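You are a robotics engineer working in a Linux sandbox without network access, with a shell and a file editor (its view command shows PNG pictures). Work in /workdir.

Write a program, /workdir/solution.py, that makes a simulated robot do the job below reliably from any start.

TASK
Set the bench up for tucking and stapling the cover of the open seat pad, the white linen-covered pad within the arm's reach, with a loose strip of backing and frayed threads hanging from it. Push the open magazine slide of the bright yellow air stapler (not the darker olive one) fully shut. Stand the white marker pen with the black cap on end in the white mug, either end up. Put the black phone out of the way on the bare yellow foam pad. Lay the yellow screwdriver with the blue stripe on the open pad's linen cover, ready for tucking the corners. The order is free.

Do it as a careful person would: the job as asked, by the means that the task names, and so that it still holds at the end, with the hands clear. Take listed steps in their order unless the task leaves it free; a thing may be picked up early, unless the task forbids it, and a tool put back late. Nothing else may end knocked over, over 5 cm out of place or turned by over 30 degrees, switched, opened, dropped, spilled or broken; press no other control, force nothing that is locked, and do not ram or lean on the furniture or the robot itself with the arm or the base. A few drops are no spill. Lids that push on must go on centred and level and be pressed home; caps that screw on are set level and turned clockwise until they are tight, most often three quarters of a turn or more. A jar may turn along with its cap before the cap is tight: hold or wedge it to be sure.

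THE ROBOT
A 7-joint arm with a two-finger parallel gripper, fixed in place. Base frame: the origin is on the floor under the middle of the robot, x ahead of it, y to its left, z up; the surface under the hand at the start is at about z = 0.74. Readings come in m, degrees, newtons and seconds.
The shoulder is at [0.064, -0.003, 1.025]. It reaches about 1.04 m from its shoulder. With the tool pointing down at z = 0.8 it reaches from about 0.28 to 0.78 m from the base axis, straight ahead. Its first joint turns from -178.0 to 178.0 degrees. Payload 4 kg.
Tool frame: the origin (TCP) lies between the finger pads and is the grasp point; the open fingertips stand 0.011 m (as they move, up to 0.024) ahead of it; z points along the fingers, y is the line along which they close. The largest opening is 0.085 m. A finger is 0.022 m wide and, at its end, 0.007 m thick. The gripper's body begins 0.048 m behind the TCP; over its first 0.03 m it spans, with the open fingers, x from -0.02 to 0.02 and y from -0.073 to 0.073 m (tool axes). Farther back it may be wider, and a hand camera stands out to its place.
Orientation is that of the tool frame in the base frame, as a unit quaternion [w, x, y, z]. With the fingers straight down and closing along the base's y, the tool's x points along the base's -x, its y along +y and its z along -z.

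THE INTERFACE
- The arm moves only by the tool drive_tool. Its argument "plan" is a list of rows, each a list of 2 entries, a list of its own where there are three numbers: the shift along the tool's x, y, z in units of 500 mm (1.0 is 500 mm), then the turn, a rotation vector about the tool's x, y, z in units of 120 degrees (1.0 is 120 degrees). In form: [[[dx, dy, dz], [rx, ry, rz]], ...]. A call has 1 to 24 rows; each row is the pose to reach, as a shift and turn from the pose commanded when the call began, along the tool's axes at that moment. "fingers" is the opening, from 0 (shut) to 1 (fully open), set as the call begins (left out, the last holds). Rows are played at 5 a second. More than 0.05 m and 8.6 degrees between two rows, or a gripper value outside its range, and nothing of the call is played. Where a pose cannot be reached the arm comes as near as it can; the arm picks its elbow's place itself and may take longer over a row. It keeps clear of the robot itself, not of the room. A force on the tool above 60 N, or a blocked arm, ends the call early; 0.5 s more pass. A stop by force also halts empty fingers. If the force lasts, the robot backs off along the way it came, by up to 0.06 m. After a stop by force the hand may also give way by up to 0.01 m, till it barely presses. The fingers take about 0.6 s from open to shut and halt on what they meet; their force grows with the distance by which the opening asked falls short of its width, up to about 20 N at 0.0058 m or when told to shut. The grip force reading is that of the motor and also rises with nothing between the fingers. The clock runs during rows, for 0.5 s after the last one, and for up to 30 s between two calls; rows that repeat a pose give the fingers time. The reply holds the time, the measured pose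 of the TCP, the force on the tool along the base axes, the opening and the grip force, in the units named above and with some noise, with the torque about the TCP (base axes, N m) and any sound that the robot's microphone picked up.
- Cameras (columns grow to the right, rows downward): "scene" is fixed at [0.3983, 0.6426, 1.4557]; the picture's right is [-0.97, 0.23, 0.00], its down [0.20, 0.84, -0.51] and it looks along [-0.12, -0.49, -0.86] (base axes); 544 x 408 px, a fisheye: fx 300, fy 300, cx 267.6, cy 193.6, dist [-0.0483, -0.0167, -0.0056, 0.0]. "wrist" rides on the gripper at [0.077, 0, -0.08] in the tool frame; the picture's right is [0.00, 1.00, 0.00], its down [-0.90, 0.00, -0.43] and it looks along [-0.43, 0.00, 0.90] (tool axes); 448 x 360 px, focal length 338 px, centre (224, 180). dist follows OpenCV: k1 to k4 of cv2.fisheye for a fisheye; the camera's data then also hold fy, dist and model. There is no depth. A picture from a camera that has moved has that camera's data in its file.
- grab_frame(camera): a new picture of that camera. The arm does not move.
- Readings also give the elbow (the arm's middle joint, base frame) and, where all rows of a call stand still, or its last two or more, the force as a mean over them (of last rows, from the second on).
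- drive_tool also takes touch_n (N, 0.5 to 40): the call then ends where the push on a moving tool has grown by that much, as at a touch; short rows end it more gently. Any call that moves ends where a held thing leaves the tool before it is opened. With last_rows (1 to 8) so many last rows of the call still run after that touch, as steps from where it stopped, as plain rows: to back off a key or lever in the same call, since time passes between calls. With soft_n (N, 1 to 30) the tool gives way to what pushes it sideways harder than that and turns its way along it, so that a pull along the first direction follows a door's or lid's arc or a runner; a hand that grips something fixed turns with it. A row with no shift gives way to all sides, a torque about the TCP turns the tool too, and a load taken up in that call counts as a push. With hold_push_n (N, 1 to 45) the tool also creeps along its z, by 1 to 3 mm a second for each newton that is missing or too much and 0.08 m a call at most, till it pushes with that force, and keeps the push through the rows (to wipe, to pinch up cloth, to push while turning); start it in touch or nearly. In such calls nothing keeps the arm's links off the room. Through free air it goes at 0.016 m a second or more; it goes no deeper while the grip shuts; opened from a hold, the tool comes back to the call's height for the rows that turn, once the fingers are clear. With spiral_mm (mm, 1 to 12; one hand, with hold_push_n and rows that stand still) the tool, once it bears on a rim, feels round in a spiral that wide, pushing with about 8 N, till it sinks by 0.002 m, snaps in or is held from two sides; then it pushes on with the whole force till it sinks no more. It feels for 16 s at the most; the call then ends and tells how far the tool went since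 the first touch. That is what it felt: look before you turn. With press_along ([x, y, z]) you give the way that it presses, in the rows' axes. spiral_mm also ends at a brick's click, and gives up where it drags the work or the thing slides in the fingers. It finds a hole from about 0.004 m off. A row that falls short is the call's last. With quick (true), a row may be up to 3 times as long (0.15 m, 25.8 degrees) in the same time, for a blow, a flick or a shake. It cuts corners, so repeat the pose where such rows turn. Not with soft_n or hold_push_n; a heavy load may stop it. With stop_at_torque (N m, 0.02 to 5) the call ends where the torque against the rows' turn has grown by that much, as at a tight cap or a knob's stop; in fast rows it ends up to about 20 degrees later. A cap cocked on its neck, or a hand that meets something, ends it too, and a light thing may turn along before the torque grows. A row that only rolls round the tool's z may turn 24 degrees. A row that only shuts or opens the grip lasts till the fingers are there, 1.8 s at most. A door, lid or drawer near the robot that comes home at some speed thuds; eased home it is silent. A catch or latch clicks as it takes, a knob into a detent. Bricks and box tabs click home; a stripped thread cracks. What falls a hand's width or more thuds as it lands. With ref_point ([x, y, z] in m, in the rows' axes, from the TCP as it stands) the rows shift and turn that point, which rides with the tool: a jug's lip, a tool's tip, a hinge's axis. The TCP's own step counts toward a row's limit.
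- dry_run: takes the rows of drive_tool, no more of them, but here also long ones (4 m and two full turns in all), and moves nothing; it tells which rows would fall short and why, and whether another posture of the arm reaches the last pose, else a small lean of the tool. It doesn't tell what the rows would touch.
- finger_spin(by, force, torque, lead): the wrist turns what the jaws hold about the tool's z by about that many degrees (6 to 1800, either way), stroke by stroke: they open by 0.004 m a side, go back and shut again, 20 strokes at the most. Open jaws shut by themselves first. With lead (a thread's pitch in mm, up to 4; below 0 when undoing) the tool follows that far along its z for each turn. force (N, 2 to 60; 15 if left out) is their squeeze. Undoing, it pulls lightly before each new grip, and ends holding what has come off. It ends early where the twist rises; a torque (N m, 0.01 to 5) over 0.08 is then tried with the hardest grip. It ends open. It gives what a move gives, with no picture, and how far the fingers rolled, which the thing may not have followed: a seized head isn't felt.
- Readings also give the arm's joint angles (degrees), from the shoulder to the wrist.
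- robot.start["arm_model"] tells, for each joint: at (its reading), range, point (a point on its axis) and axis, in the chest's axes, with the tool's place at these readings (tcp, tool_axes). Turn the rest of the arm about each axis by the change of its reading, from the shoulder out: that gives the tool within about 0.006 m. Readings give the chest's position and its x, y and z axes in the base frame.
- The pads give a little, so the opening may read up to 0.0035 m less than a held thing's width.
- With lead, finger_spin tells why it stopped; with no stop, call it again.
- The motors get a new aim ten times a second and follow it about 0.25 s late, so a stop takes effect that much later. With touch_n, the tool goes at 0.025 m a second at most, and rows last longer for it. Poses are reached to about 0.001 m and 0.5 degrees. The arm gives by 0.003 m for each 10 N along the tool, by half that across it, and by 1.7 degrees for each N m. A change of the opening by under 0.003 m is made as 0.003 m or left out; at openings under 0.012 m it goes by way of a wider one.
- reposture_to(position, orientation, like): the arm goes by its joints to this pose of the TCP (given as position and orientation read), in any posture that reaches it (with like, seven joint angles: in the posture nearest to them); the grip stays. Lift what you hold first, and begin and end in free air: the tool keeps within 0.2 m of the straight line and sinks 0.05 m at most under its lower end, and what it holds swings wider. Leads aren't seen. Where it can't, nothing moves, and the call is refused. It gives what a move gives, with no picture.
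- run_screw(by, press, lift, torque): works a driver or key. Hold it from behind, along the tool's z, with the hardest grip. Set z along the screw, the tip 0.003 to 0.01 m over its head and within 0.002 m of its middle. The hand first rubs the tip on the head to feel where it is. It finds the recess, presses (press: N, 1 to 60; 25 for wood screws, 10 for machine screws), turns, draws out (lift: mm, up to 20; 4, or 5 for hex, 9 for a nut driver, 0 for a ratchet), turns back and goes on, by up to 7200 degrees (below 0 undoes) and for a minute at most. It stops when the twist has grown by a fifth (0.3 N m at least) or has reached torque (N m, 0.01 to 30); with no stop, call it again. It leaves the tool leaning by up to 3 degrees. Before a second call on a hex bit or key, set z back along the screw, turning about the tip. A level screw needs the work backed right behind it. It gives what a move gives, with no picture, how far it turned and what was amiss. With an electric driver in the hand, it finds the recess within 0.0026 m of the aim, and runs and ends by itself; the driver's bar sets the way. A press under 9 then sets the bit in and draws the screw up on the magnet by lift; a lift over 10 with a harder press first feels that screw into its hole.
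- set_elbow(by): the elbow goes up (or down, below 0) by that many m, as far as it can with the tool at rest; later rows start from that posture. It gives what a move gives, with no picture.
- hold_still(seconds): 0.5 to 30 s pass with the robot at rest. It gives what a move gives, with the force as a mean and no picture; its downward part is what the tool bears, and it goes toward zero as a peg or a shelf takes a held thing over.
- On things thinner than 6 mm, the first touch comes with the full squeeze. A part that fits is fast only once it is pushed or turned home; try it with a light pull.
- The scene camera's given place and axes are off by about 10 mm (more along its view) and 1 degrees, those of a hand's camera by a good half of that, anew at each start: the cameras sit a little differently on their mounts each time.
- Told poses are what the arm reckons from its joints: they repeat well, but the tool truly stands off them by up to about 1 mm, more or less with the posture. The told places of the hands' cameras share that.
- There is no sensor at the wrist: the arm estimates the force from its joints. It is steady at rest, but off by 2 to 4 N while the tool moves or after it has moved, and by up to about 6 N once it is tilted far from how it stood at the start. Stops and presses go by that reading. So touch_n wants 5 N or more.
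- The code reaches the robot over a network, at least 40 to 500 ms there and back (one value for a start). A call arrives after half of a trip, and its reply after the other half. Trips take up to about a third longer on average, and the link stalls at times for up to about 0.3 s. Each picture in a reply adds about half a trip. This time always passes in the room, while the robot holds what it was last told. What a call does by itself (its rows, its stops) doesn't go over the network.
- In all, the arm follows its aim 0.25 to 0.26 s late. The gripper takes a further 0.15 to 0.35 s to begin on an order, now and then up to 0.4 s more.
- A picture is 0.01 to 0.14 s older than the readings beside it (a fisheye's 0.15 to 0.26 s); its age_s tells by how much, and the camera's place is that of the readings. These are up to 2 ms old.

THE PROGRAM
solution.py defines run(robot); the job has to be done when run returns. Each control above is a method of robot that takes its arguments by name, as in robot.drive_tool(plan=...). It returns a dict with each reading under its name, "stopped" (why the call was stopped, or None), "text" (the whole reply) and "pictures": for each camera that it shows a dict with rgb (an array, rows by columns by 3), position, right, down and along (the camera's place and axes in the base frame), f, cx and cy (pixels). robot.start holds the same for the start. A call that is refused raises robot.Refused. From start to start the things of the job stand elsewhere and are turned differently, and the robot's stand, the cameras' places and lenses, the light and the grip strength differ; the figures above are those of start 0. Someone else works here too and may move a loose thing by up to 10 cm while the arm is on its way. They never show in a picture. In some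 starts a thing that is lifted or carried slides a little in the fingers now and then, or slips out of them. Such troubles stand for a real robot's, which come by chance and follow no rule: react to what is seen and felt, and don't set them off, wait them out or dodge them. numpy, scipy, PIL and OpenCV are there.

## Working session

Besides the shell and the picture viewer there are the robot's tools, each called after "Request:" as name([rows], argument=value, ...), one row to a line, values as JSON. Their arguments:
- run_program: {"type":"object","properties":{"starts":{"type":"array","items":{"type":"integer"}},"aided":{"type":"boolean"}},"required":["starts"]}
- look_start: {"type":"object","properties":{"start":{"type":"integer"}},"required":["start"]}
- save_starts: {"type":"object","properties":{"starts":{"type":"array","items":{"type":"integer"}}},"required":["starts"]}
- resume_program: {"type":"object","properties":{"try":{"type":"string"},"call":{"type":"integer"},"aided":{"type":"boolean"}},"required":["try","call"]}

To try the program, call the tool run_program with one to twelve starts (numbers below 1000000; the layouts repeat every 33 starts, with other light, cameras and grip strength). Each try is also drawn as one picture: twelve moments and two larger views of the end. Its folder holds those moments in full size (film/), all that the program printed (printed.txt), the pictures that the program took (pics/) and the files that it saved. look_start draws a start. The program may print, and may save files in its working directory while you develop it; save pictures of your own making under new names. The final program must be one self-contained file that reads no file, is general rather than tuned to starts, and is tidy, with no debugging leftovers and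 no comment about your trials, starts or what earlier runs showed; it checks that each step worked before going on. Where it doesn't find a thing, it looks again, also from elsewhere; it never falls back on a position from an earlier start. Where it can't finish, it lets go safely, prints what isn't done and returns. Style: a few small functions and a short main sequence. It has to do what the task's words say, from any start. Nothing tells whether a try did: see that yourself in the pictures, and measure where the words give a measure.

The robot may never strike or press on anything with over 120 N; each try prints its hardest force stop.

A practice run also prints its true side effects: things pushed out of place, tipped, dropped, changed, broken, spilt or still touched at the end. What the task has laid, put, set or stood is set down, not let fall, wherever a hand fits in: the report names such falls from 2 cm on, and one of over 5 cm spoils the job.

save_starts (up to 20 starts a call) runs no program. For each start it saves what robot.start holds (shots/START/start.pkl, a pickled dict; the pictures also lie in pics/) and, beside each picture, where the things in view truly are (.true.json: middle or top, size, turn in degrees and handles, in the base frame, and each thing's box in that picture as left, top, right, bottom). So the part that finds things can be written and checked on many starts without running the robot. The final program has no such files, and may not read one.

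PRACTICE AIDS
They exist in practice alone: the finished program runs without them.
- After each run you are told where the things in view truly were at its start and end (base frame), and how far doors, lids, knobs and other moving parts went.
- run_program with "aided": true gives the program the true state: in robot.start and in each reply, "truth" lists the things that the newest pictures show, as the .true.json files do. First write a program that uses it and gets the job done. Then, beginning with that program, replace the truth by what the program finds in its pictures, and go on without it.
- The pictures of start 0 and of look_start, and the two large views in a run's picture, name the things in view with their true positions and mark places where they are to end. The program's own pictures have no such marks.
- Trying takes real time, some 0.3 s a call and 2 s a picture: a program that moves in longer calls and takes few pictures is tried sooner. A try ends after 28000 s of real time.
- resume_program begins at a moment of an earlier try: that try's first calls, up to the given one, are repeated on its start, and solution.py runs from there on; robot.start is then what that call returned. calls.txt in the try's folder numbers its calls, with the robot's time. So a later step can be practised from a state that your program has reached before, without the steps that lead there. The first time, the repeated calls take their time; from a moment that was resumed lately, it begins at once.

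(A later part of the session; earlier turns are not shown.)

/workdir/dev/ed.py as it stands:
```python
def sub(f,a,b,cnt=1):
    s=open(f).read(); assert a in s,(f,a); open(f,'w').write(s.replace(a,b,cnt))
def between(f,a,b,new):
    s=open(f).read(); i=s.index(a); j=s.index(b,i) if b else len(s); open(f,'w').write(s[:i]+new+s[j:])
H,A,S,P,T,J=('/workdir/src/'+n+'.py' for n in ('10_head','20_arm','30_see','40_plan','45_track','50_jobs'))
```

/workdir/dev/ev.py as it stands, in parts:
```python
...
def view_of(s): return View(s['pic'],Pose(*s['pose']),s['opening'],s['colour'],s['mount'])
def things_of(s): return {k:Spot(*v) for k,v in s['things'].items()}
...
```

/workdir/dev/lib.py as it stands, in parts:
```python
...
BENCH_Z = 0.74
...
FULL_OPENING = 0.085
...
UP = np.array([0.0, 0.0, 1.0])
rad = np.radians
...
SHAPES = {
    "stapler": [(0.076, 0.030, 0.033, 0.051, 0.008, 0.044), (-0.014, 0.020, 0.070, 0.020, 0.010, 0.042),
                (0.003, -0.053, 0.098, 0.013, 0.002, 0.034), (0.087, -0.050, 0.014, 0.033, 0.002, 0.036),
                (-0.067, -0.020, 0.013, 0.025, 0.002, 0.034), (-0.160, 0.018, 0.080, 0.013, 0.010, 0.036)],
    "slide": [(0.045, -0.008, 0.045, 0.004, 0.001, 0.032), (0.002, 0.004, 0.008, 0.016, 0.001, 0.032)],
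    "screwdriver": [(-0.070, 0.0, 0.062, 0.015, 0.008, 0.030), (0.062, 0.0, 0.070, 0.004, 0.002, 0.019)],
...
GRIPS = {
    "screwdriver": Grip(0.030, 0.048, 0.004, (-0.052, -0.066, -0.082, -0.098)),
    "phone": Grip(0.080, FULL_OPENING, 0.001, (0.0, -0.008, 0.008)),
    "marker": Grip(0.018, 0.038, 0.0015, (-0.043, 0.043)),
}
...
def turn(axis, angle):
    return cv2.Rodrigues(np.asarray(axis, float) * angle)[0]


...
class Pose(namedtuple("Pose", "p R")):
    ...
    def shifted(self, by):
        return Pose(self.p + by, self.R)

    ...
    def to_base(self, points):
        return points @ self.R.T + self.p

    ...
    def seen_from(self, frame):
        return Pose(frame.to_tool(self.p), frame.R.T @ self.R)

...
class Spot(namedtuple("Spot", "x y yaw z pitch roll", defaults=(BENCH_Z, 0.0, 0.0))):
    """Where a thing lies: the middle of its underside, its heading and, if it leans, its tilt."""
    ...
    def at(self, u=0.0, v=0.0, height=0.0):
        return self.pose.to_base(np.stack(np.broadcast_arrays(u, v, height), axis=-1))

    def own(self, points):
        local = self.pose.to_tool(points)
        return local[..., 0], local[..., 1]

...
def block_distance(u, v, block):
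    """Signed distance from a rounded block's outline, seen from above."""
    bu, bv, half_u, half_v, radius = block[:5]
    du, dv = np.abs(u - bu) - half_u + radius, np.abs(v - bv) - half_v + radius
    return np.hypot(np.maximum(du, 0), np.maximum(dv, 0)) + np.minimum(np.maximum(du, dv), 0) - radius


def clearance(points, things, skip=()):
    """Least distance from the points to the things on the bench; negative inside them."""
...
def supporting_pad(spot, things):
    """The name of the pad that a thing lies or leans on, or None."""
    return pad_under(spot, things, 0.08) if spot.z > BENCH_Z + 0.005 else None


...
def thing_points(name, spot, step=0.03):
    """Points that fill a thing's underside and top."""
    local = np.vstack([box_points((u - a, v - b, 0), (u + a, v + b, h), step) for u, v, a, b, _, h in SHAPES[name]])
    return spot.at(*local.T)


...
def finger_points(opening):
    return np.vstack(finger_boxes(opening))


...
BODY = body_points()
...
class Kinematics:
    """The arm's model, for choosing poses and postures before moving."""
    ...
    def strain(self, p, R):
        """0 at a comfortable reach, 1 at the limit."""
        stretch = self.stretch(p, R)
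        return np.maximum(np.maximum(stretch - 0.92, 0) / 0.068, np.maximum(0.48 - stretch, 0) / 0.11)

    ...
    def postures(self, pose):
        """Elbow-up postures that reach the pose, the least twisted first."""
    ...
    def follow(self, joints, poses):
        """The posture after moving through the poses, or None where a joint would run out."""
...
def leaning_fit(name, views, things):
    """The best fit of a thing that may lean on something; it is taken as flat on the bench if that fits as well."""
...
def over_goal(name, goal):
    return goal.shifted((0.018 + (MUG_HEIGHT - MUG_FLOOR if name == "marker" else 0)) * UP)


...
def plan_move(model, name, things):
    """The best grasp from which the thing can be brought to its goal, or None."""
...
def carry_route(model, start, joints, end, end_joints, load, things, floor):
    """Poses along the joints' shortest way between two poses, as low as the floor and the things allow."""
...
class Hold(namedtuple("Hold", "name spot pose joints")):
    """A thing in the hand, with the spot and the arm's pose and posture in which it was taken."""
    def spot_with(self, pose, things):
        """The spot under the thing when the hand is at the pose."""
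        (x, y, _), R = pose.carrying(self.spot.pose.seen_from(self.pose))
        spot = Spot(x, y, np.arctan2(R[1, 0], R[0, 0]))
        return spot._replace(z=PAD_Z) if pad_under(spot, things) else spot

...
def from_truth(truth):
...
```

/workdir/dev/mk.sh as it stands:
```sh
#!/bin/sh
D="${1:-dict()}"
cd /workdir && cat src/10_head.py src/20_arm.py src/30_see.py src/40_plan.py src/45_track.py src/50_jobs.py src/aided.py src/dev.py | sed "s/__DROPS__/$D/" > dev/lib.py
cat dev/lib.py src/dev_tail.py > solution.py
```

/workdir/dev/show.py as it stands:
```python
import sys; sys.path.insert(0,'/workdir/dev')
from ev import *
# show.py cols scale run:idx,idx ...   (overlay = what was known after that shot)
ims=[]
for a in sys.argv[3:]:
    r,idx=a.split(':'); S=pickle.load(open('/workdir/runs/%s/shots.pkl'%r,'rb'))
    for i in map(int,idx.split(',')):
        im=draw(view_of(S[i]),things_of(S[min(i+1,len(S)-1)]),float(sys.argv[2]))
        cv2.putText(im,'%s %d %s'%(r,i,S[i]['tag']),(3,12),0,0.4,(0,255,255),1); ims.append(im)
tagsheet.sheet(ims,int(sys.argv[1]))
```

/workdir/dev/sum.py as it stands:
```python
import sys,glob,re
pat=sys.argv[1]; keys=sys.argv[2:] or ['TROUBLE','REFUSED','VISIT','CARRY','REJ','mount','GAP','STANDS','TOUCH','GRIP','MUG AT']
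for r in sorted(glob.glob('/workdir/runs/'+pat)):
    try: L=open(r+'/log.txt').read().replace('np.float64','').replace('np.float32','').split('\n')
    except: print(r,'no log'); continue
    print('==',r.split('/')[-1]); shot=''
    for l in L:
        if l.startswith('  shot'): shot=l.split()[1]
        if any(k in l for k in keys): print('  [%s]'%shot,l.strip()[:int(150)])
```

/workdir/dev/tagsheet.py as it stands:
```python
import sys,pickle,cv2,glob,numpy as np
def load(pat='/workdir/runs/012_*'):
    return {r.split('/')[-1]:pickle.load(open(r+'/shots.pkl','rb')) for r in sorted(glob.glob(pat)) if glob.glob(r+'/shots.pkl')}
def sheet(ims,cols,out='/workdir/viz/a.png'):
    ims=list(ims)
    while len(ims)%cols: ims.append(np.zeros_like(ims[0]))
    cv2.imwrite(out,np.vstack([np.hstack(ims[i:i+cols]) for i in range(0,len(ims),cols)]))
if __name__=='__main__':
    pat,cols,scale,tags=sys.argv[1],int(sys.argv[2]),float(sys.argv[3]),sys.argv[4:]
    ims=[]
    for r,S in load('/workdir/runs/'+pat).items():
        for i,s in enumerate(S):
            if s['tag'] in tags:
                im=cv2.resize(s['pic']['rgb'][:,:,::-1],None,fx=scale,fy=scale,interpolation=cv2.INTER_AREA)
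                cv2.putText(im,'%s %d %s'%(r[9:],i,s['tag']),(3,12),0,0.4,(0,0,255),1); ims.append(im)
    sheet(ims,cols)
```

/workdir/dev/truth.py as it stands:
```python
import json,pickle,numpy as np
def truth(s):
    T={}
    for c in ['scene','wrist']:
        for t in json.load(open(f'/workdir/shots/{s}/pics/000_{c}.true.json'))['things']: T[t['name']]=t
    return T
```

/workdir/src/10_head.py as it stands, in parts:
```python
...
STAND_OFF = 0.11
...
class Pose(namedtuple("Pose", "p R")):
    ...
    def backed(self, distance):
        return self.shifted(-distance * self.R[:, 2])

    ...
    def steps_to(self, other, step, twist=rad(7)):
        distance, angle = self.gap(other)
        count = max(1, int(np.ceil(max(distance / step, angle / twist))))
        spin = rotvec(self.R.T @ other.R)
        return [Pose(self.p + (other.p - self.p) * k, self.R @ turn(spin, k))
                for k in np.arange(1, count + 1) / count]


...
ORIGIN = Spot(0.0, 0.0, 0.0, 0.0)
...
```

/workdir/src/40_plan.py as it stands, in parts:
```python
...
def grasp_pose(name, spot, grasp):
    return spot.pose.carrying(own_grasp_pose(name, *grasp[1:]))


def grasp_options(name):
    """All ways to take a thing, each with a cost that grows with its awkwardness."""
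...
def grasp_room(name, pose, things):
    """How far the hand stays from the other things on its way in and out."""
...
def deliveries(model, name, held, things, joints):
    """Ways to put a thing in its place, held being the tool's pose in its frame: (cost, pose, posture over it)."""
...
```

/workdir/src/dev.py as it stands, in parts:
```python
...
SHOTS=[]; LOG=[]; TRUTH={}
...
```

```bash
cd /workdir/dev && cat > t8.py <<'E'
from ev import *
def load(r): return pickle.load(open('/workdir/runs/%s/shots.pkl'%r,'rb'))
r,idx='018_start53',(30,31)
S=load(r); V=[view_of(S[i]) for i in idx]; th=things_of(S[idx[1]]); SHOTS[:]=[S[i] for i in idx]
m=leaning_fit('phone',V,th); d=pickle.load(open('/workdir/shots/20/start.pkl','rb')); th['phone']=m.spot; M=Kinematics(d)
print({k:np.round(v,3) for k,v in th.items()})
for g in sorted(grasp_options('phone')):
    if g.place: continue
    pose=grasp_pose('phone',th['phone'],g); ready=pose.backed(STAND_OFF)
    ps=M.postures(ready)
    print(g.flip,round(np.degrees(g.tilt)),'strain %.2f'%max(M.strain(*s) for s in (pose,ready)),'room %.3f'%grasp_room('phone',pose,th),len(ps),[M.follow(j,ready.steps_to(pose,0.03)) is not None for j in ps],len(deliveries(M,'phone',grasp_pose('phone',ORIGIN,g),th,M.rest)))
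E
python3 t8.py
```

```text
{'foam': array([0.9 , 0.48, 0.67, 0.74, 0.  , 0.  ]), 'linen': array([0.12, 0.62, 1.1 , 0.74, 0.  , 0.  ]), 'stapler': array([0.49, 0.27, 0.79, 0.74, 0.  , 0.  ]), 'mug': array([ 0.91, -0.06,  0.71,  0.74,  0.  ,  0.  ]), 'marker': array([ 0.69, -0.07,  6.04,  0.74,  0.  ,  0.  ]), 'slide': array([0.46, 0.17, 0.79, 0.74, 0.  , 0.  ]), 'screwdriver': array([ 0.21,  0.57, -2.04,  0.8 ,  0.  ,  0.  ]), 'phone': array([ 0.77,  0.32,  0.87,  0.78, -0.54, -0.15])}
0 0 strain 0.00 room 0.078 2 [True, True] 0
1 0 strain 0.00 room 0.067 2 [True, True] 0
0 5 strain 0.00 room 0.075 2 [True, True] 0
1 5 strain 0.00 room 0.070 2 [True, True] 0
0 10 strain 0.00 room 0.072 2 [True, True] 0
1 10 strain 0.00 room 0.074 2 [True, True] 0
0 15 strain 0.00 room 0.065 2 [True, True] 0
1 15 strain 0.03 room 0.080 2 [True, True] 0
0 20 strain 0.00 room -1.000 2 [True, True] 0
1 20 strain 0.51 room 0.086 2 [True, True] 0
0 25 strain 0.00 room -1.000 2 [True, True] 1
1 25 strain 1.06 room 0.093 0 [] 1
0 30 strain 0.00 room -1.000 2 [True, True] 9
1 30 strain 1.72 room 0.100 0 [] 9
0 35 strain 0.00 room -1.000 2 [True, True] 12
1 35 strain 2.41 room 0.107 0 [] 12
0 40 strain 0.00 room -1.000 2 [True, True] 12
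1 40 strain 3.08 room 0.108 0 [] 12
0 45 strain 0.00 room -1.000 2 [True, True] 16
1 45 strain 3.72 room 0.107 0 [] 16
0 50 strain 0.00 room -1.000 2 [True, True] 18
1 50 strain 4.37 room 0.108 0 [] 18
```

```bash
cd /workdir && python3 - <<'E'
import sys; sys.path.insert(0,'dev')
from ed import *
between(P,'def grasp_room','def free_grasps','''def grasp_room(name, pose, things):
    """How far the hand stays from the other things on its way in and out; the fingers may touch the thing's pad."""
    fingers = finger_points(GRIPS[name].opening)
    if pose.to_base(BODY)[:, 2].min() < BENCH_Z + 0.012 or pose.to_base(fingers)[:, 2].min() < BENCH_Z - 0.001:
        return -1.0
    way = [pose.backed(d) for d in (0, 0.015, 0.04, 0.075, STAND_OFF)] + [pose.shifted(0.03 * UP)]
    tips = [step.to_base(fingers) for step in way] + [pose.backed(STAND_OFF).to_base(finger_points(FULL_OPENING))]
    return min(clearance(np.vstack(tips), things, (name, supporting_pad(things[name], things))),
               clearance(np.vstack([step.to_base(BODY) for step in way]), things, (name,)))


''')
E
sh dev/mk.sh "dict(phone=1,screwdriver=1,marker=1)"; cd dev; cat > t9.py <<'E'
import sys,time; sys.path.insert(0,'/workdir/dev')
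from lib import *
from truth import truth
# leaning phones at the pad's edge along the planned route
for s in range(int(sys.argv[1]),33,2):
    d=pickle.load(open(f'/workdir/shots/{s}/start.pkl','rb')); m=Kinematics(d); th=from_truth(truth(s).values()); th.pop('screwdriver')
    p=plan_move(m,'phone',th); pose=grasp_pose('phone',th['phone'],p.grasp); j=m.follow(p.joints,pose.backed(STAND_OFF).steps_to(pose,0.03))
    hold=Hold('phone',th.pop('phone'),pose,j); _,goal,j2=deliveries(m,'phone',pose.seen_from(hold.spot.pose),th,j)[0]
    route=carry_route(m,pose.shifted(0.02*UP),j,over_goal('phone',goal),j2,hold.load(),th,BENCH_Z+0.025)
    spots=[hold.spot_with(q,{}) for q in route]; F=th['foam']; dist=lambda sp: block_distance(*F.own(sp.at()),SHAPES['foam'][0])
    out=[]
    for dd,tilt,z in ((-0.014,32,0.782),(0.02,26,0.768)):
        sp=min(spots,key=lambda sp:abs(dist(sp)-dd)); e=1e-3
        n=np.array([dist(sp._replace(x=sp.x+e))-dist(sp),dist(sp._replace(y=sp.y+e))-dist(sp),0])/e
        axis=np.cross(UP,n)*rad(tilt)@turn(UP,sp.yaw); lean=Spot(sp.x,sp.y,sp.yaw,z,axis[1],axis[0]); lean=lean._replace(z=z+0.739-thing_points('phone',lean)[:,2].min())
        q=plan_move(m,'phone',dict(th,phone=lean)); out.append((np.degrees(lean[4:]).round().tolist(),round(lean.z,3),q and (q.grasp.flip,round(np.degrees(q.grasp.tilt)))))
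    over=[n for n in ('mug','stapler','marker') if min(clearance(thing_points('phone',sp,0.02),{n:th[n]}) for sp in spots)<0]
    print(s,len(route),out,'over',over,flush=True)
E
python3 t9.py 0 > /tmp/a0 & python3 t9.py 1 > /tmp/a1; wait; cat /tmp/a0 /tmp/a1 | sort -n | sed 's/np.float64//g'
```

```text
0 58 [([-25.0, 20.0], (0.784), (0, 40)), ([-17.0, 19.0], (0.774), (0, 40))] over []
1 72 [([26.0, -19.0], (0.784), (1, 40)), ([19.0, -18.0], (0.775), (1, 40))] over ['mug']
2 55 [([18.0, -27.0], (0.779), (1, 40)), ([9.0, -24.0], (0.767), (1, 40))] over []
3 69 [([-10.0, 30.0], (0.772), None), ([-15.0, 21.0], (0.772), None)] over ['mug', 'marker']
4 53 [([-30.0, 11.0], (0.784), (0, 45)), ([-24.0, 11.0], (0.777), (0, 45))] over []
5 62 [([-21.0, 24.0], (0.782), (0, 35)), ([-11.0, 24.0], (0.769), (0, 40))] over ['stapler']
6 59 [([-29.0, -12.0], (0.784), (0, 45)), ([-23.0, -13.0], (0.777), (0, 50))] over []
7 53 [([32.0, -1.0], (0.78), (1, 45)), ([26.0, 0.0], (0.772), (1, 45))] over []
8 50 [([-32.0, 4.0], (0.782), (0, 35)), ([-26.0, 5.0], (0.775), (0, 35))] over []
9 63 [([-32.0, 5.0], (0.782), (0, 35)), ([-25.0, 7.0], (0.776), (0, 25))] over []
10 57 [([-20.0, 25.0], (0.781), (0, 40)), ([-12.0, 23.0], (0.77), (0, 40))] over []
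11 55 [([22.0, -23.0], (0.782), (1, 45)), ([16.0, -21.0], (0.773), None)] over ['mug']
12 56 [([-13.0, 29.0], (0.775), (0, 40)), ([-4.0, 26.0], (0.762), (0, 40))] over []
13 59 [([-16.0, 27.0], (0.778), (0, 40)), ([-5.0, 25.0], (0.763), (0, 40))] over []
14 54 [([-32.0, -5.0], (0.782), (0, 45)), ([-26.0, -4.0], (0.774), (0, 45))] over []
15 45 [([29.0, -12.0], (0.784), (1, 45)), ([24.0, -9.0], (0.776), (1, 45))] over []
16 64 [([32.0, 0.0], (0.78), None), ([26.0, 1.0], (0.773), None)] over ['mug']
17 44 [([32.0, -5.0], (0.782), (1, 45)), ([26.0, -5.0], (0.775), (1, 45))] over []
18 54 [([-19.0, 26.0], (0.78), (0, 40)), ([-10.0, 24.0], (0.768), (0, 40))] over []
19 50 [([32.0, -2.0], (0.78), (1, 45)), ([26.0, -2.0], (0.773), (1, 45))] over []
20 70 [([-32.0, -4.0], (0.782), (0, 45)), ([-26.0, -5.0], (0.775), (0, 45))] over []
21 48 [([-31.0, 7.0], (0.783), (0, 35)), ([-25.0, 6.0], (0.775), (0, 35))] over []
22 57 [([-24.0, 21.0], (0.783), (0, 40)), ([-14.0, 22.0], (0.772), (0, 40))] over ['stapler']
23 45 [([32.0, 0.0], (0.78), (1, 45)), ([26.0, 1.0], (0.773), (1, 45))] over []
24 62 [([-32.0, 2.0], (0.781), (0, 45)), ([-26.0, 1.0], (0.773), (0, 45))] over ['marker']
25 53 [([32.0, 1.0], (0.78), (1, 45)), ([26.0, 1.0], (0.773), (1, 45))] over []
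26 48 [([-32.0, 4.0], (0.782), (0, 45)), ([-26.0, 4.0], (0.774), (0, 45))] over []
27 53 [([32.0, -3.0], (0.781), None), ([26.0, -2.0], (0.773), None)] over ['mug']
28 52 [([-32.0, -1.0], (0.78), (0, 40)), ([-26.0, -1.0], (0.773), (0, 40))] over []
29 55 [([18.0, -27.0], (0.779), (1, 45)), ([8.0, -25.0], (0.766), (1, 40))] over []
30 49 [([32.0, 2.0], (0.781), (1, 45)), ([26.0, 2.0], (0.774), (1, 40))] over []
31 56 [([-20.0, 25.0], (0.78), (0, 40)), ([-12.0, 23.0], (0.77), (0, 40))] over []
32 59 [([24.0, -22.0], (0.783), (1, 40)), ([17.0, -20.0], (0.774), (1, 35))] over []
```

Request:
run_program(starts=[35,39,25,26,28,29], aided=true)

```text
start 35: the program ran to its end; ended at 1584 s after 643 calls; force stops 0; side effects: phone was dropped, not set down; screwdriver b was dropped, not set down; mobile phone was let fall 11 cm into its place; blue-striped screwdriver was let fall 8 cm into its place; picture: runs/019_start35/film.png
truly, at the start (base frame, m): yellow air stapler magazine slide middle [0.438, -0.118, 0.762], slid to 0.08 (shut 0.0, open 0.11); mobile phone middle [0.428, -0.29, 0.745], turned -89.0 degrees; foam of the bare seat pad top [0.98, -0.2, 0.796], turned -94.0 degrees; marker pen middle [0.496, -0.393, 0.749], turned -169.0 degrees; mug middle [0.635, -0.569, 0.787], turned -56.0 degrees; blue-striped screwdriver middle [0.557, 0.111, 0.755], turned 174.0 degrees; linen cover middle [0.517, 0.449, 0.778], its own corners [[0.19, 0.564, 0.743], [0.378, 0.173, 0.751], [0.798, 0.317, 0.742], [0.667, 0.719, 0.742]], 83% lying open
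truly, at the end (base frame, m): yellow air stapler magazine slide middle [0.518, -0.118, 0.762], slid to -0.0 (shut 0.0, open 0.11); mobile phone middle [0.706, -0.206, 0.746], turned 1.0 degrees; foam of the bare seat pad top [0.98, -0.2, 0.796], turned -94.0 degrees; marker pen middle [0.622, -0.552, 0.814], turned -5.0 degrees; mug middle [0.635, -0.569, 0.787], turned -56.0 degrees; blue-striped screwdriver middle [0.569, 0.209, 0.755], turned -168.0 degrees; linen cover middle [0.517, 0.449, 0.778], its own corners [[0.188, 0.565, 0.748], [0.378, 0.173, 0.751], [0.798, 0.317, 0.742], [0.667, 0.719, 0.742]], 83% lying open
truly, parts that move: yellow air stapler magazine slide slides from 0 (shut) to 110 (open) mm: 80 at the start, -0 to 80 on the way, -0 at the end; yellow air stapler trigger turns from 0 (shut) to 14 (open) degrees: -0 at the start, -0 to -0 on the way, -0 at the end
TEST DROP screwdriver 13 21
TROUBLE screwdriver test drop
TROUBLE screwdriver the screwdriver has moved
TROUBLE screwdriver the screwdriver has moved
TEST DROP phone 30 55
TROUBLE phone test drop
TROUBLE phone there is no room to grip the phone
TROUBLE phone there is no room to grip the phone
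TEST DROP marker 34 55
TROUBLE marker test drop
TROUBLE screwdriver the screwdriver has moved
TROUBLE screwdriver the screwdriver has moved
TROUBLE screwdriver the screwdriver has moved
TROUBLE phone there is no room to grip the phone
TROUBLE phone there is no room to grip the phone
TROUBLE phone there is no room to grip the phone
TROUBLE screwdriver the screwdriver has moved
TROUBLE screwdriver the screwdriver has moved
TROUBLE screwdriver the screwdriver has moved
TROUBLE phone there is no room to grip the phone
TROUBLE phone there is no room to grip the phone
TROUBLE phone there is no room to grip the phone
Done: shut the stapler's magazine.
Not done: lay the screwdriver on the linen pad (the screwdriver has moved).
Not done: put the phone on the foam pad (there is no room to grip the phone).
Done: stand the marker in the mug.

start 39: the program ran to its end; ended at 662 s after 316 calls; force stops 0; side effects: none; picture: runs/019_start39/film.png
truly, at the start (base frame, m): yellow air stapler magazine slide middle [0.488, -0.118, 0.762], slid to 0.08 (shut 0.0, open 0.11); mobile phone middle [0.489, -0.276, 0.745], turned -11.0 degrees; foam of the bare seat pad top [1.03, -0.2, 0.796], turned -94.0 degrees; marker pen middle [0.478, -0.544, 0.749], turned 178.0 degrees; mug middle [0.637, -0.582, 0.787], turned -66.0 degrees; blue-striped screwdriver middle [0.904, 0.108, 0.755], turned 0.0 degrees; linen cover middle [0.567, 0.449, 0.778], its own corners [[0.24, 0.564, 0.743], [0.428, 0.173, 0.751], [0.848, 0.317, 0.742], [0.717, 0.719, 0.742]], 83% lying open; yellow air stapler hose coupler middle [0.469, -0.04, 0.762], turned -90.0 degrees; yellow air stapler middle [0.594, -0.059, 0.762], turned -90.0 degrees; yellow air stapler trigger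 middle [0.623, -0.08, 0.762], turned to -0.0 degrees (shut 0.0, open 14.0)
truly, at the end (base frame, m): mobile phone middle [0.973, -0.116, 0.801], turned -100.0 degrees; foam of the bare seat pad top [1.03, -0.2, 0.796], turned -94.0 degrees; marker pen middle [0.629, -0.564, 0.814], turned -86.0 degrees; mug middle [0.637, -0.582, 0.787], turned -66.0 degrees; blue-striped screwdriver middle [0.578, 0.46, 0.813], turned 59.0 degrees; linen cover middle [0.567, 0.449, 0.778], its own corners [[0.238, 0.565, 0.747], [0.428, 0.173, 0.75], [0.848, 0.317, 0.742], [0.717, 0.719, 0.742]], 83% lying open
truly, parts that move: yellow air stapler magazine slide slides from 0 (shut) to 110 (open) mm: 80 at the start, -0 to 80 on the way, -0 at the end; yellow air stapler trigger turns from 0 (shut) to 14 (open) degrees: -0 at the start, -0 to -0 on the way, -0 at the end
TEST DROP screwdriver 15 33
TROUBLE screwdriver test drop
TEST DROP phone 40 61
TROUBLE phone test drop
TEST DROP marker 12 45
TROUBLE marker test drop
Done: shut the stapler's magazine.
Done: lay the screwdriver on the linen pad.
Done: put the phone on the foam pad.
Done: stand the marker in the mug.

start 25: the program ran to its end; ended at 637 s after 322 calls; force stops 0; side effects: none; picture: runs/019_start25/film.png
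truly, at the start (base frame, m): yellow air stapler magazine slide middle [0.393, 0.297, 0.762], slid to 0.08 (shut 0.0, open 0.11); mobile phone middle [0.556, 0.284, 0.745], turned 143.0 degrees; foam of the bare seat pad top [0.834, 0.622, 0.796], turned -49.0 degrees; marker pen middle [0.706, 0.188, 0.749], turned 4.0 degrees; mug middle [0.78, 0.035, 0.787], turned -84.0 degrees; blue-striped screwdriver middle [0.491, 0.528, 0.755], turned -45.0 degrees; linen cover middle [0.049, 0.754, 0.778], its own corners [[-0.265, 0.604, 0.743], [0.145, 0.461, 0.751], [0.34, 0.859, 0.742], [-0.037, 1.051, 0.742]], 83% lying open; yellow air stapler hose coupler middle [0.325, 0.339, 0.762], turned -45.0 degrees
truly, at the end (base frame, m): yellow air stapler magazine slide middle [0.45, 0.353, 0.762], slid to -0.0 (shut 0.0, open 0.11); mobile phone middle [0.753, 0.584, 0.801], turned 130.0 degrees; foam of the bare seat pad top [0.834, 0.622, 0.796], turned -49.0 degrees; marker pen middle [0.778, 0.055, 0.814], turned -65.0 degrees; mug middle [0.78, 0.035, 0.787], turned -84.0 degrees; blue-striped screwdriver middle [0.149, 0.718, 0.811], turned 71.0 degrees; linen cover middle [0.048, 0.754, 0.778], its own corners [[-0.266, 0.603, 0.747], [0.145, 0.461, 0.75], [0.34, 0.859, 0.742], [-0.037, 1.051, 0.742]], 83% lying open; yellow air stapler trigger middle [0.461, 0.42, 0.762], turned to -0.0 degrees (shut 0.0, open 14.0); yellow air stapler hose coupler middle [0.325, 0.339, 0.762], turned -45.0 degrees; yellow air stapler middle [0.426, 0.414, 0.762], turned -45.0 degrees
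truly, parts that move: yellow air stapler magazine slide slides from 0 (shut) to 110 (open) mm: 80 at the start, -0 to 80 on the way, -0 at the end; yellow air stapler trigger turns from 0 (shut) to 14 (open) degrees: -0 at the start, -0 to -0 on the way, -0 at the end
TEST DROP screwdriver 22 31
TROUBLE screwdriver test drop
TEST DROP phone 26 53
TROUBLE phone test drop
TEST DROP marker 18 53
TROUBLE marker test drop
Done: shut the stapler's magazine.
Done: lay the screwdriver on the linen pad.
Done: put the phone on the foam pad.
Done: stand the marker in the mug.

start 26: the program ran to its end; ended at 917 s after 455 calls; force stops 0; side effects: none; picture: runs/019_start26/film.png
truly, at the start (base frame, m): yellow air stapler magazine slide middle [0.367, -0.322, 0.762], slid to 0.08 (shut 0.0, open 0.11); mobile phone middle [0.3, -0.491, 0.745], turned -152.0 degrees; foam of the bare seat pad top [0.693, -0.764, 0.796], turned -139.0 degrees; marker pen middle [0.272, -0.643, 0.749], turned 128.0 degrees; mug middle [0.105, -0.758, 0.787], turned -71.0 degrees; blue-striped screwdriver middle [0.614, -0.276, 0.755], turned 138.0 degrees; linen cover middle [0.824, 0.022, 0.778], its own corners [[0.675, 0.335, 0.743], [0.531, -0.074, 0.751], [0.93, -0.269, 0.742], [1.122, 0.108, 0.742]], 83% lying open
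truly, at the end (base frame, m): yellow air stapler magazine slide middle [0.424, -0.379, 0.762], slid to -0.0 (shut 0.0, open 0.11); mobile phone middle [0.622, -0.705, 0.801], turned -140.0 degrees; foam of the bare seat pad top [0.693, -0.764, 0.796], turned -139.0 degrees; marker pen middle [0.067, -0.743, 0.845], turned -175.0 degrees; mug middle [0.105, -0.758, 0.787], turned -71.0 degrees; blue-striped screwdriver middle [0.787, 0.028, 0.813], turned 101.0 degrees; linen cover middle [0.824, 0.022, 0.778], its own corners [[0.675, 0.335, 0.742], [0.532, -0.074, 0.75], [0.93, -0.269, 0.742], [1.122, 0.108, 0.742]], 83% lying open
truly, parts that move: yellow air stapler magazine slide slides from 0 (shut) to 110 (open) mm: 80 at the start, -0 to 80 on the way, -0 at the end; yellow air stapler trigger turns from 0 (shut) to 14 (open) degrees: -0 at the start, -0 to -0 on the way, -0 at the end; olive air stapler magazine slide slides from 0 (shut) to 110 (open) mm: 0 at the start, 0 to 0 on the way, 0 at the end
TEST DROP screwdriver 14 31
TROUBLE screwdriver test drop
TROUBLE screwdriver there is no room to grip the screwdriver
TEST DROP phone 25 48
TROUBLE phone test drop
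TROUBLE marker the thing slipped out of the fingers
TROUBLE marker the marker has moved
TEST DROP marker 46 53
TROUBLE marker test drop
TROUBLE marker it is not clear how the marker lies
TROUBLE marker there is no room to grip the marker
TROUBLE marker the marker was not found
Done: shut the stapler's magazine.
Done: lay the screwdriver on the linen pad.
Done: put the phone on the foam pad.
Done: stand the marker in the mug.

start 28: the program ran to its end; ended at 1368 s after 648 calls; force stops 0; side effects: screwdriver b was dropped, not set down; mobile phone was let fall 5 cm into its place; blue-striped screwdriver was let fall 7 cm into its place; picture: runs/019_start28/film.png
truly, at the start (base frame, m): yellow air stapler magazine slide middle [0.488, 0.132, 0.762], slid to 0.08 (shut 0.0, open 0.11); mobile phone middle [0.55, -0.01, 0.745], turned -90.0 degrees; foam of the bare seat pad top [1.03, 0.05, 0.796], turned -94.0 degrees; marker pen middle [0.487, -0.315, 0.749], turned 107.0 degrees; mug middle [0.536, -0.14, 0.787], turned -140.0 degrees; blue-striped screwdriver middle [0.642, 0.322, 0.755], turned -174.0 degrees; linen cover middle [0.567, 0.699, 0.778], its own corners [[0.24, 0.814, 0.743], [0.428, 0.423, 0.751], [0.848, 0.567, 0.742], [0.717, 0.97, 0.742]], 83% lying open; yellow air stapler hose coupler middle [0.469, 0.21, 0.762], turned -90.0 degrees
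truly, at the end (base frame, m): yellow air stapler magazine slide middle [0.568, 0.132, 0.762], slid to -0.0 (shut 0.0, open 0.11); mobile phone middle [0.584, -0.034, 0.745], turned -89.0 degrees; foam of the bare seat pad top [1.03, 0.05, 0.796], turned -94.0 degrees; marker pen middle [0.551, -0.126, 0.814], turned 31.0 degrees; mug middle [0.536, -0.14, 0.787], turned -140.0 degrees; blue-striped screwdriver middle [0.59, 0.409, 0.755], turned -166.0 degrees; linen cover middle [0.567, 0.699, 0.778], its own corners [[0.238, 0.815, 0.748], [0.428, 0.423, 0.75], [0.848, 0.567, 0.742], [0.717, 0.97, 0.742]], 83% lying open; yellow air stapler hose coupler middle [0.469, 0.21, 0.762], turned -90.0 degrees; yellow air stapler trigger middle [0.623, 0.17, 0.762], turned to -0.0 degrees (shut 0.0, open 14.0); yellow air stapler middle [0.595, 0.191, 0.762], turned -90.0 degrees; loose thread middle [0.717, 0.074, 0.741]
truly, parts that move: yellow air stapler magazine slide slides from 0 (shut) to 110 (open) mm: 80 at the start, -0 to 80 on the way, -0 at the end; yellow air stapler trigger turns from 0 (shut) to 14 (open) degrees: -0 at the start, -0 to -0 on the way, -0 at the end
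TEST DROP screwdriver 18 40
TROUBLE screwdriver test drop
TROUBLE screwdriver there is no room to grip the screwdriver
TROUBLE screwdriver there is no room to grip the screwdriver
TROUBLE phone the thing slipped out of the fingers
TROUBLE phone the phone has moved
TROUBLE phone there is no room to grip the phone
TEST DROP marker 3 54
TROUBLE marker test drop
TROUBLE screwdriver there is no room to grip the screwdriver
TROUBLE screwdriver there is no room to grip the screwdriver
TROUBLE screwdriver the screwdriver has moved
TROUBLE phone there is no pose to look from
TROUBLE phone there is no pose to look from
TROUBLE phone there is no pose to look from
TROUBLE screwdriver the screwdriver has moved
TROUBLE screwdriver there is no room to grip the screwdriver
TROUBLE screwdriver there is no room to grip the screwdriver
TROUBLE phone there is no pose to look from
TROUBLE phone there is no pose to look from
TROUBLE phone there is no pose to look from
Done: shut the stapler's magazine.
Not done: lay the screwdriver on the linen pad (there is no room to grip the screwdriver).
Not done: put the phone on the foam pad (there is no pose to look from).
Done: stand the marker in the mug.

start 29: the program ran to its end; ended at 703 s after 314 calls; force stops 0; side effects: none; picture: runs/019_start29/film.png
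truly, at the start (base frame, m): yellow air stapler magazine slide middle [0.488, 0.032, 0.762], slid to 0.08 (shut 0.0, open 0.11); mobile phone middle [0.499, -0.14, 0.745], turned -93.0 degrees; foam of the bare seat pad top [1.03, -0.05, 0.796], turned -94.0 degrees; marker pen middle [0.662, -0.268, 0.749], turned 153.0 degrees; mug middle [0.648, -0.427, 0.787], turned 94.0 degrees; blue-striped screwdriver middle [0.736, 0.251, 0.755], turned -1.0 degrees; linen cover middle [0.567, 0.599, 0.778], its own corners [[0.24, 0.714, 0.743], [0.428, 0.323, 0.751], [0.848, 0.467, 0.742], [0.717, 0.869, 0.742]], 83% lying open; yellow air stapler hose coupler middle [0.469, 0.11, 0.762], turned -90.0 degrees; yellow air stapler trigger middle [0.623, 0.07, 0.762], turned to -0.0 degrees (shut 0.0, open 14.0); yellow air stapler middle [0.595, 0.091, 0.762], turned -90.0 degrees; loose thread middle [0.717, -0.026, 0.741]
truly, at the end (base frame, m): mobile phone middle [0.943, -0.049, 0.801], turned -90.0 degrees; foam of the bare seat pad top [1.03, -0.05, 0.796], turned -94.0 degrees; marker pen middle [0.648, -0.443, 0.814], turned 133.0 degrees; mug middle [0.648, -0.427, 0.787], turned 94.0 degrees; blue-striped screwdriver middle [0.614, 0.499, 0.812], turned 9.0 degrees; linen cover middle [0.567, 0.599, 0.778], its own corners [[0.239, 0.715, 0.747], [0.428, 0.323, 0.75], [0.848, 0.467, 0.742], [0.717, 0.869, 0.742]], 83% lying open
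truly, parts that move: yellow air stapler magazine slide slides from 0 (shut) to 110 (open) mm: 80 at the start, -0 to 80 on the way, -0 at the end; yellow air stapler trigger turns from 0 (shut) to 14 (open) degrees: -0 at the start, -0 to -0 on the way, -0 at the end
TEST DROP screwdriver 9 28
TROUBLE screwdriver test drop
TROUBLE phone the thing slipped out of the fingers
TROUBLE marker the thing slipped out of the fingers
Done: shut the stapler's magazine.
Done: lay the screwdriver on the linen pad.
Done: put the phone on the foam pad.
Done: stand the marker in the mug.
```

```bash
cd /workdir && python3 dev/sum.py '019*' TROUBLE LEANING 'TRUE MOVE' TEST | awk '!/no room/ || c++<200' | cut -c1-140 | head -170
```

```text
== 019_start25
  [19] TEST DROP screwdriver 22 31
  [19] TROUBLE screwdriver test drop
  [20] TRUE MOVE screwdriver [ 0.491  0.528 -0.785  0.74   0.     0.   ] [0.326 0.655 1.012 0.74  0.    0.   ]
  [24] LEANING screwdriver q 0.44 flat 0.44 z 0.741 [0.1 0. ] [-0.3 -0.6  1.2] 90
  [27] TRUE MOVE screwdriver [0.326 0.655 1.012 0.74  0.    0.   ] [0.149 0.718 1.239 0.796 0.    0.   ]
  [31] TEST DROP phone 26 53
  [31] TROUBLE phone test drop
  [32] TRUE MOVE phone [0.556 0.284 4.067 0.74  0.    0.   ] [0.747 0.385 3.857 0.74  0.    0.   ]
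  [36] LEANING phone q 0.89 flat 0.35 z 0.775 [-29.6   6.1] [ 0.3 -1.2 -3. ] 29
  [39] TRUE MOVE phone [0.747 0.385 3.857 0.74  0.    0.   ] [0.753 0.584 3.84  0.794 0.    0.   ]
  [43] TEST DROP marker 18 53
  [43] TROUBLE marker test drop
  [44] TRUE MOVE marker [0.706 0.188 0.07  0.74  0.    0.   ] [0.713 0.153 0.681 0.737 0.    0.   ]
  [48] LEANING marker q 0.74 flat 0.74 z 0.741 [0.5 0. ] [-2.2  0.7  1.2] 18
  [51] TRUE MOVE marker [0.713 0.153 0.681 0.737 0.    0.   ] [ 0.78   0.054 -1.501  0.798  0.     0.   ]
== 019_start26
  [19] TEST DROP screwdriver 14 31
  [19] TROUBLE screwdriver test drop
  [20] TRUE MOVE screwdriver [ 0.614 -0.276  2.409  0.74   0.     0.   ] [ 0.626 -0.166  2.531  0.74   0.     0.   ]
  [24] LEANING screwdriver q 0.76 flat 0.27 z 0.992 [-172.6    0. ] [ -3.8 160.  222.2] 0
  [24] TROUBLE screwdriver there is no room to grip the screwdriver
  [29] LEANING screwdriver q 0.76 flat 0.76 z 0.741 [-0.6  0. ] [ 0.5 -1.   0.9] 0
  [32] TRUE MOVE screwdriver [ 0.626 -0.166  2.531  0.74   0.     0.   ] [0.787 0.028 1.763 0.796 0.    0.   ]
  [36] TEST DROP phone 25 48
  [36] TROUBLE phone test drop
  [37] TRUE MOVE phone [ 0.3   -0.491 -1.082  0.74   0.     0.   ] [ 0.485 -0.651 -0.942  0.739  0.     0.   ]
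  [41] LEANING phone q 0.87 flat 0.34 z 0.774 [29.4 -6.7] [-1.4 -1.8 -4.6] 29
  [44] TRUE MOVE phone [ 0.485 -0.651 -0.942  0.739  0.     0.   ] [ 0.622 -0.705 -0.873  0.794  0.     0.   ]
  [48] TROUBLE marker the thing slipped out of the fingers
  [53] LEANING marker q 0.71 flat 0.72 z 0.740 [2.3 0. ] [-0.3 -2.  -0.4] 18
  [55] TRUE MOVE marker [ 0.269 -0.643  2.217  0.738  0.     0.   ] [ 0.239 -0.597  2.199  0.738  0.     0.   ]
  [55] TROUBLE marker the marker has moved
  [60] LEANING marker q 0.72 flat 0.72 z 0.740 [2. 0.] [-0.8 -2.3  0.2] 18
  [62] TEST DROP marker 46 53
  [62] TROUBLE marker test drop
  [63] TRUE MOVE marker [ 0.239 -0.597  2.199  0.738  0.     0.   ] [ 0.067 -0.743 -3.054  0.833  0.     0.   ]
  [70] LEANING marker q 0.30 flat 0.04 z 0.058 [31.1  0. ] [-166.3  443.7 -779.3] 90
  [70] TROUBLE marker it is not clear how the marker lies
  [76] LEANING marker q 0.66 flat 0.20 z 0.737 [61.6  0. ] [  33.1   -9.7 -103.3] 90
  [76] TROUBLE marker there is no room to grip the marker
  [92] TROUBLE marker the marker was not found
== 019_start28
  [19] TEST DROP screwdriver 18 40
  [19] TROUBLE screwdriver test drop
  [20] TRUE MOVE screwdriver [ 0.642  0.322 -3.037  0.74   0.     0.   ] [ 0.59   0.409 -2.897  0.74   0.     0.   ]
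  [24] LEANING screwdriver q 0.73 flat 0.12 z 0.987 [-222.4    0. ] [-129.5  102.5  221.4] 90
  [24] TROUBLE screwdriver there is no room to grip the screwdriver
  [29] LEANING screwdriver q 0.99 flat 0.14 z 0.907 [-202.1    0. ] [-36.7 121.3 138.1] 90
  [29] TROUBLE screwdriver there is no room to grip the screwdriver
  [33] TROUBLE phone the thing slipped out of the fingers
  [38] LEANING phone q 0.94 flat 0.91 z 0.739 [1.1 6.5] [-0.1 -0.6 -1.4] 0
  [40] TRUE MOVE phone [ 0.549 -0.01   0.     0.74   0.     0.   ] [ 0.584 -0.034  0.017  0.74   0.     0.   ]
  [40] TROUBLE phone the phone has moved
  [45] LEANING phone q 0.95 flat 0.92 z 0.739 [0.4 5.9] [-0.2 -1.8 -1.5] 0
  [45] TROUBLE phone there is no room to grip the phone
  [56] TEST DROP marker 3 54
  [56] TROUBLE marker test drop
  [57] TRUE MOVE marker [ 0.487 -0.315  1.868  0.74   0.     0.   ] [ 0.486 -0.311  1.885  0.74   0.     0.   ]
  [61] LEANING marker q 0.73 flat 0.73 z 0.741 [1. 0.] [-1.4  0.3  1.2] 0
  [64] TRUE MOVE marker [ 0.486 -0.311  1.885  0.74   0.     0.   ] [ 0.552 -0.125 -2.67   0.797  0.     0.   ]
  [72] LEANING screwdriver q 0.99 flat 0.32 z 0.956 [-150.1    0. ] [-31.2 117.7 187.6] 90
  [72] TROUBLE screwdriver there is no room to grip the screwdriver
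  [77] LEANING screwdriver q 0.85 flat 0.36 z 0.837 [-182.9    0. ] [-151.3   57.9   67.2] 90
  [77] TROUBLE screwdriver there is no room to grip the screwdriver
  [82] LEANING screwdriver q 0.69 flat 0.18 z 0.988 [-219.3    0. ] [-127.6  101.6  221.4] 90
  [83] TROUBLE screwdriver the screwdriver has moved
  [87] TROUBLE phone there is no pose to look from
  [91] TROUBLE phone there is no pose to look from
  [95] TROUBLE phone there is no pose to look from
  [103] LEANING screwdriver q 0.69 flat 0.16 z 0.990 [-219.1    0. ] [-129.   103.1  223. ] 90
  [104] TROUBLE screwdriver the screwdriver has moved
  [109] LEANING screwdriver q 0.91 flat 0.12 z 0.841 [-197.1    0. ] [-99.  129.7  71.7] 90
  [109] TROUBLE screwdriver there is no room to grip the screwdriver
  [114] LEANING screwdriver q 1.00 flat 0.28 z 1.015 [-203.5    0. ] [-133.7  108.1  246.1] 90
  [114] TROUBLE screwdriver there is no room to grip the screwdriver
  [118] TROUBLE phone there is no pose to look from
  [122] TROUBLE phone there is no pose to look from
  [126] TROUBLE phone there is no pose to look from
== 019_start29
  [19] TEST DROP screwdriver 9 28
  [19] TROUBLE screwdriver test drop
  [20] TRUE MOVE screwdriver [ 0.736  0.251 -0.017  0.74   0.     0.   ] [0.684 0.365 0.524 0.74  0.    0.   ]
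  [24] LEANING screwdriver q 0.73 flat 0.73 z 0.741 [-0.4  0. ] [-1.9 -0.8  0.6] 0
  [27] TRUE MOVE screwdriver [0.684 0.365 0.524 0.74  0.    0.   ] [0.614 0.499 0.157 0.796 0.    0.   ]
  [31] TROUBLE phone the thing slipped out of the fingers
  [32] TRUE MOVE phone [ 0.499 -0.14  -0.052  0.74   0.     0.   ] [ 0.544 -0.131  0.244  0.74   0.     0.   ]
  [36] LEANING phone q 0.94 flat 0.92 z 0.738 [-0.4 -5. ] [ 0.2 -1.9 -2. ] 0
  [39] TRUE MOVE phone [ 0.544 -0.131  0.244  0.74   0.     0.   ] [ 0.943 -0.049  0.     0.794  0.     0.   ]
  [43] TROUBLE marker the thing slipped out of the fingers
  [44] TRUE MOVE marker [ 0.662 -0.268  2.67   0.74   0.     0.   ] [ 0.595 -0.453 -1.693  0.735  0.     0.   ]
  [48] LEANING marker q 0.74 flat 0.74 z 0.740 [0.7 0. ] [-0.8  1.1 -1.2] 126
  [51] TRUE MOVE marker [ 0.595 -0.453 -1.693  0.735  0.     0.   ] [ 0.648 -0.444  0.908  0.799  0.     0.   ]
== 019_start35
  [19] TEST DROP screwdriver 13 21
  [19] TROUBLE screwdriver test drop
  [20] TRUE MOVE screwdriver [0.557 0.111 3.037 0.74  0.    0.   ] [ 0.569  0.209 -2.932  0.74   0.     0.   ]
  [24] LEANING screwdriver q 0.50 flat 0.04 z 0.923 [-19.3   0. ] [110.  -85.7 182.5] 90
  [25] TROUBLE screwdriver the screwdriver has moved
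  [30] LEANING screwdriver q 0.57 flat 0.15 z 0.911 [-27.3   0. ] [ 85.1 -69.4 168.9] 90
  [31] TROUBLE screwdriver the screwdriver has moved
  [35] TEST DROP phone 30 55
  [35] TROUBLE phone test drop
  [36] TRUE MOVE phone [ 0.428 -0.29   0.017  0.74   0.     0.   ] [ 0.706 -0.206  1.588  0.74   0.     0.   ]
  [41] LEANING phone q 0.73 flat 0.72 z 0.739 [-2.4  3.3] [ 1.7 -1.3 -2.5] 1
  [41] TROUBLE phone there is no room to grip the phone
  [46] LEANING phone q 0.73 flat 0.72 z 0.738 [-2.8  2.5] [ 1.5 -1.4 -2.7] 1
  [46] TROUBLE phone there is no room to grip the phone
  [50] TEST DROP marker 34 55
  [50] TROUBLE marker test drop
  [51] TRUE MOVE marker [ 0.496 -0.393 -2.95   0.74   0.     0.   ] [ 0.443 -0.505 -1.99   0.74   0.     0.   ]
  [55] LEANING marker q 0.76 flat 0.76 z 0.741 [0.1 0. ] [ 0.7 -1.1  0.9] 0
  [58] TRUE MOVE marker [ 0.443 -0.505 -1.99   0.74   0.     0.   ] [ 0.625 -0.552 -0.698  0.798  0.     0.   ]
  [66] LEANING screwdriver q 0.53 flat 0.04 z 0.970 [-28.1   0. ] [  22.6 -155.1  228.2] 90
  [67] TROUBLE screwdriver the screwdriver has moved
  [72] LEANING screwdriver q 0.53 flat 0.04 z 0.947 [-40.2   0. ] [  77.5 -115.1  203.7] 90
  [73] TROUBLE screwdriver the screwdriver has moved
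  [78] LEANING screwdriver q 0.53 flat 0.04 z 0.933 [-24.7   0. ] [106.  -97.1 191.2] 90
  [79] TROUBLE screwdriver the screwdriver has moved
  [85] LEANING phone q 0.74 flat 0.72 z 0.738 [-2.5  3.7] [ 1.4 -1.2 -2.7] 1
  [85] TROUBLE phone there is no room to grip the phone
  [91] LEANING phone q 0.73 flat 0.72 z 0.738 [-2.7  3. ] [ 1.3 -1.3 -2.9] 1
  [91] TROUBLE phone there is no room to grip the phone
  [96] LEANING phone q 0.73 flat 0.72 z 0.738 [-2.5  3.5] [ 1.7 -1.4 -2.7] 1
  [96] TROUBLE phone there is no room to grip the phone
  [104] LEANING screwdriver q 0.53 flat 0.04 z 0.966 [4.1 0. ] [  49.6 -142.4  226. ] 90
  [105] TROUBLE screwdriver the screwdriver has moved
  [110] LEANING screwdriver q 0.49 flat 0.04 z 0.922 [-20.2   0. ] [106.4 -83.5 181.2] 90
  [111] TROUBLE screwdriver the screwdriver has moved
  [116] LEANING screwdriver q 0.53 flat 0.04 z 0.939 [-26.8   0. ] [ 105.4 -103.2  197.3] 90
  [117] TROUBLE screwdriver the screwdriver has moved
  [122] LEANING phone q 0.73 flat 0.72 z 0.738 [-2.5  2.8] [ 1.5 -0.9 -3. ] 1
  [122] TROUBLE phone there is no room to grip the phone
  [128] LEANING phone q 0.73 flat 0.72 z 0.737 [-2.5  3.1] [ 1.8 -0.8 -3.5] 1
  [128] TROUBLE phone there is no room to grip the phone
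  [133] LEANING phone q 0.73 flat 0.72 z 0.738 [-2.1  3.5] [ 1.5 -0.9 -2.6] 1
  [133] TROUBLE phone there is no room to grip the phone
== 019_start39
  [19] TEST DROP screwdriver 15 33
  [19] TROUBLE screwdriver test drop
  [20] TRUE MOVE screwdriver [0.904 0.108 0.    0.74  0.    0.   ] [0.809 0.236 0.384 0.74  0.    0.   ]
  [24] LEANING screwdriver q 0.78 flat 0.74 z 0.742 [-0.2  0. ] [-2.5 -0.5  2.4] 180
  [27] TRUE MOVE screwdriver [0.809 0.236 0.384 0.74  0.    0.   ] [0.578 0.46  1.03  0.797 0.    0.   ]
  [31] TEST DROP phone 40 61
  [31] TROUBLE phone test drop
  [32] TRUE MOVE phone [ 0.489 -0.276  1.379  0.74   0.     0.   ] [ 0.793 -0.236  0.384  0.738  0.     0.   ]
  [36] LEANING phone q 0.89 flat 0.35 z 0.772 [-21.8  -9.5] [-0.5 -1.1 -2.4] 25
  [39] TRUE MOVE phone [ 0.793 -0.236  0.384  0.738  0.     0.   ] [ 0.973 -0.116 -0.175  0.795  0.     0.   ]
  [43] TEST DROP marker 12 45
  [43] TROUBLE marker test drop
  [44] TRUE MOVE marker [ 0.478 -0.544  3.107  0.74   0.     0.   ] [ 0.453 -0.506 -2.845  0.74   0.     0.   ]
  [48] LEANING marker q 0.62 flat 0.62 z 0.742 [1.1 0. ] [-0.4 -0.   2. ] 0
  [51] TRUE MOVE marker [ 0.453 -0.506 -2.845  0.74   0.     0.   ] [ 0.629 -0.565 -1.274  0.795  0.     0.   ]
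```

```bash
cd /workdir && python3 dev/show.py 4 0.9 019_start35:21,22,23,24 019_start28:21,23,42,86 019_start35:38,40 019_start26:63,66,69,75,77,78; python3 dev/sum.py 019_start26 STANDS shot | tail -42 | cut -c1-80 | tr '\n' ';'
```

```text
  [54] shot 54 still_there/reach_round;  [55] shot 55 still_there/reach_round;  [56] shot 56 look_at/locate;  [57] shot 57 look_at/locate;  [58] shot 58 look_at/study;  [59] shot 59 look_at/study;  [60] shot 60 look_at/study;  [61] shot 61 still_there/reach_round;  [62] shot 62 still_there/reach_round;  [63] shot 63 look_at/locate;  [64] shot 64 look_at/locate;  [65] shot 65 look_at/locate;  [66] shot 66 look_at/locate;  [67] shot 67 look_at/locate;  [68] shot 68 look_at/study;  [69] shot 69 look_at/study;  [70] shot 70 look_at/study;  [71] shot 71 look_at/locate;  [72] shot 72 look_at/locate;  [73] shot 73 look_at/locate;  [74] shot 74 look_at/study;  [75] shot 75 look_at/study;  [76] shot 76 look_at/study;  [77] shot 77 look_at/locate;  [78] shot 78 look_at/locate;  [79] shot 79 look_at/locate;  [80] shot 80 look_at/locate;  [81] shot 81 survey/locate;  [82] shot 82 survey/locate;  [83] shot 83 survey/locate;  [84] shot 84 survey/locate;  [85] shot 85 survey/locate;  [86] shot 86 survey/locate;  [87] shot 87 survey/locate;  [88] shot 88 survey/locate;  [89] shot 89 survey/locate;  [90] shot 90 survey/locate;  [91] shot 91 survey/locate;  [92] shot 92 survey/locate;  [93] shot 93 look_at/locate;  [94] shot 94 look_at/is_done;  [94] STANDS 0.98940194;
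```

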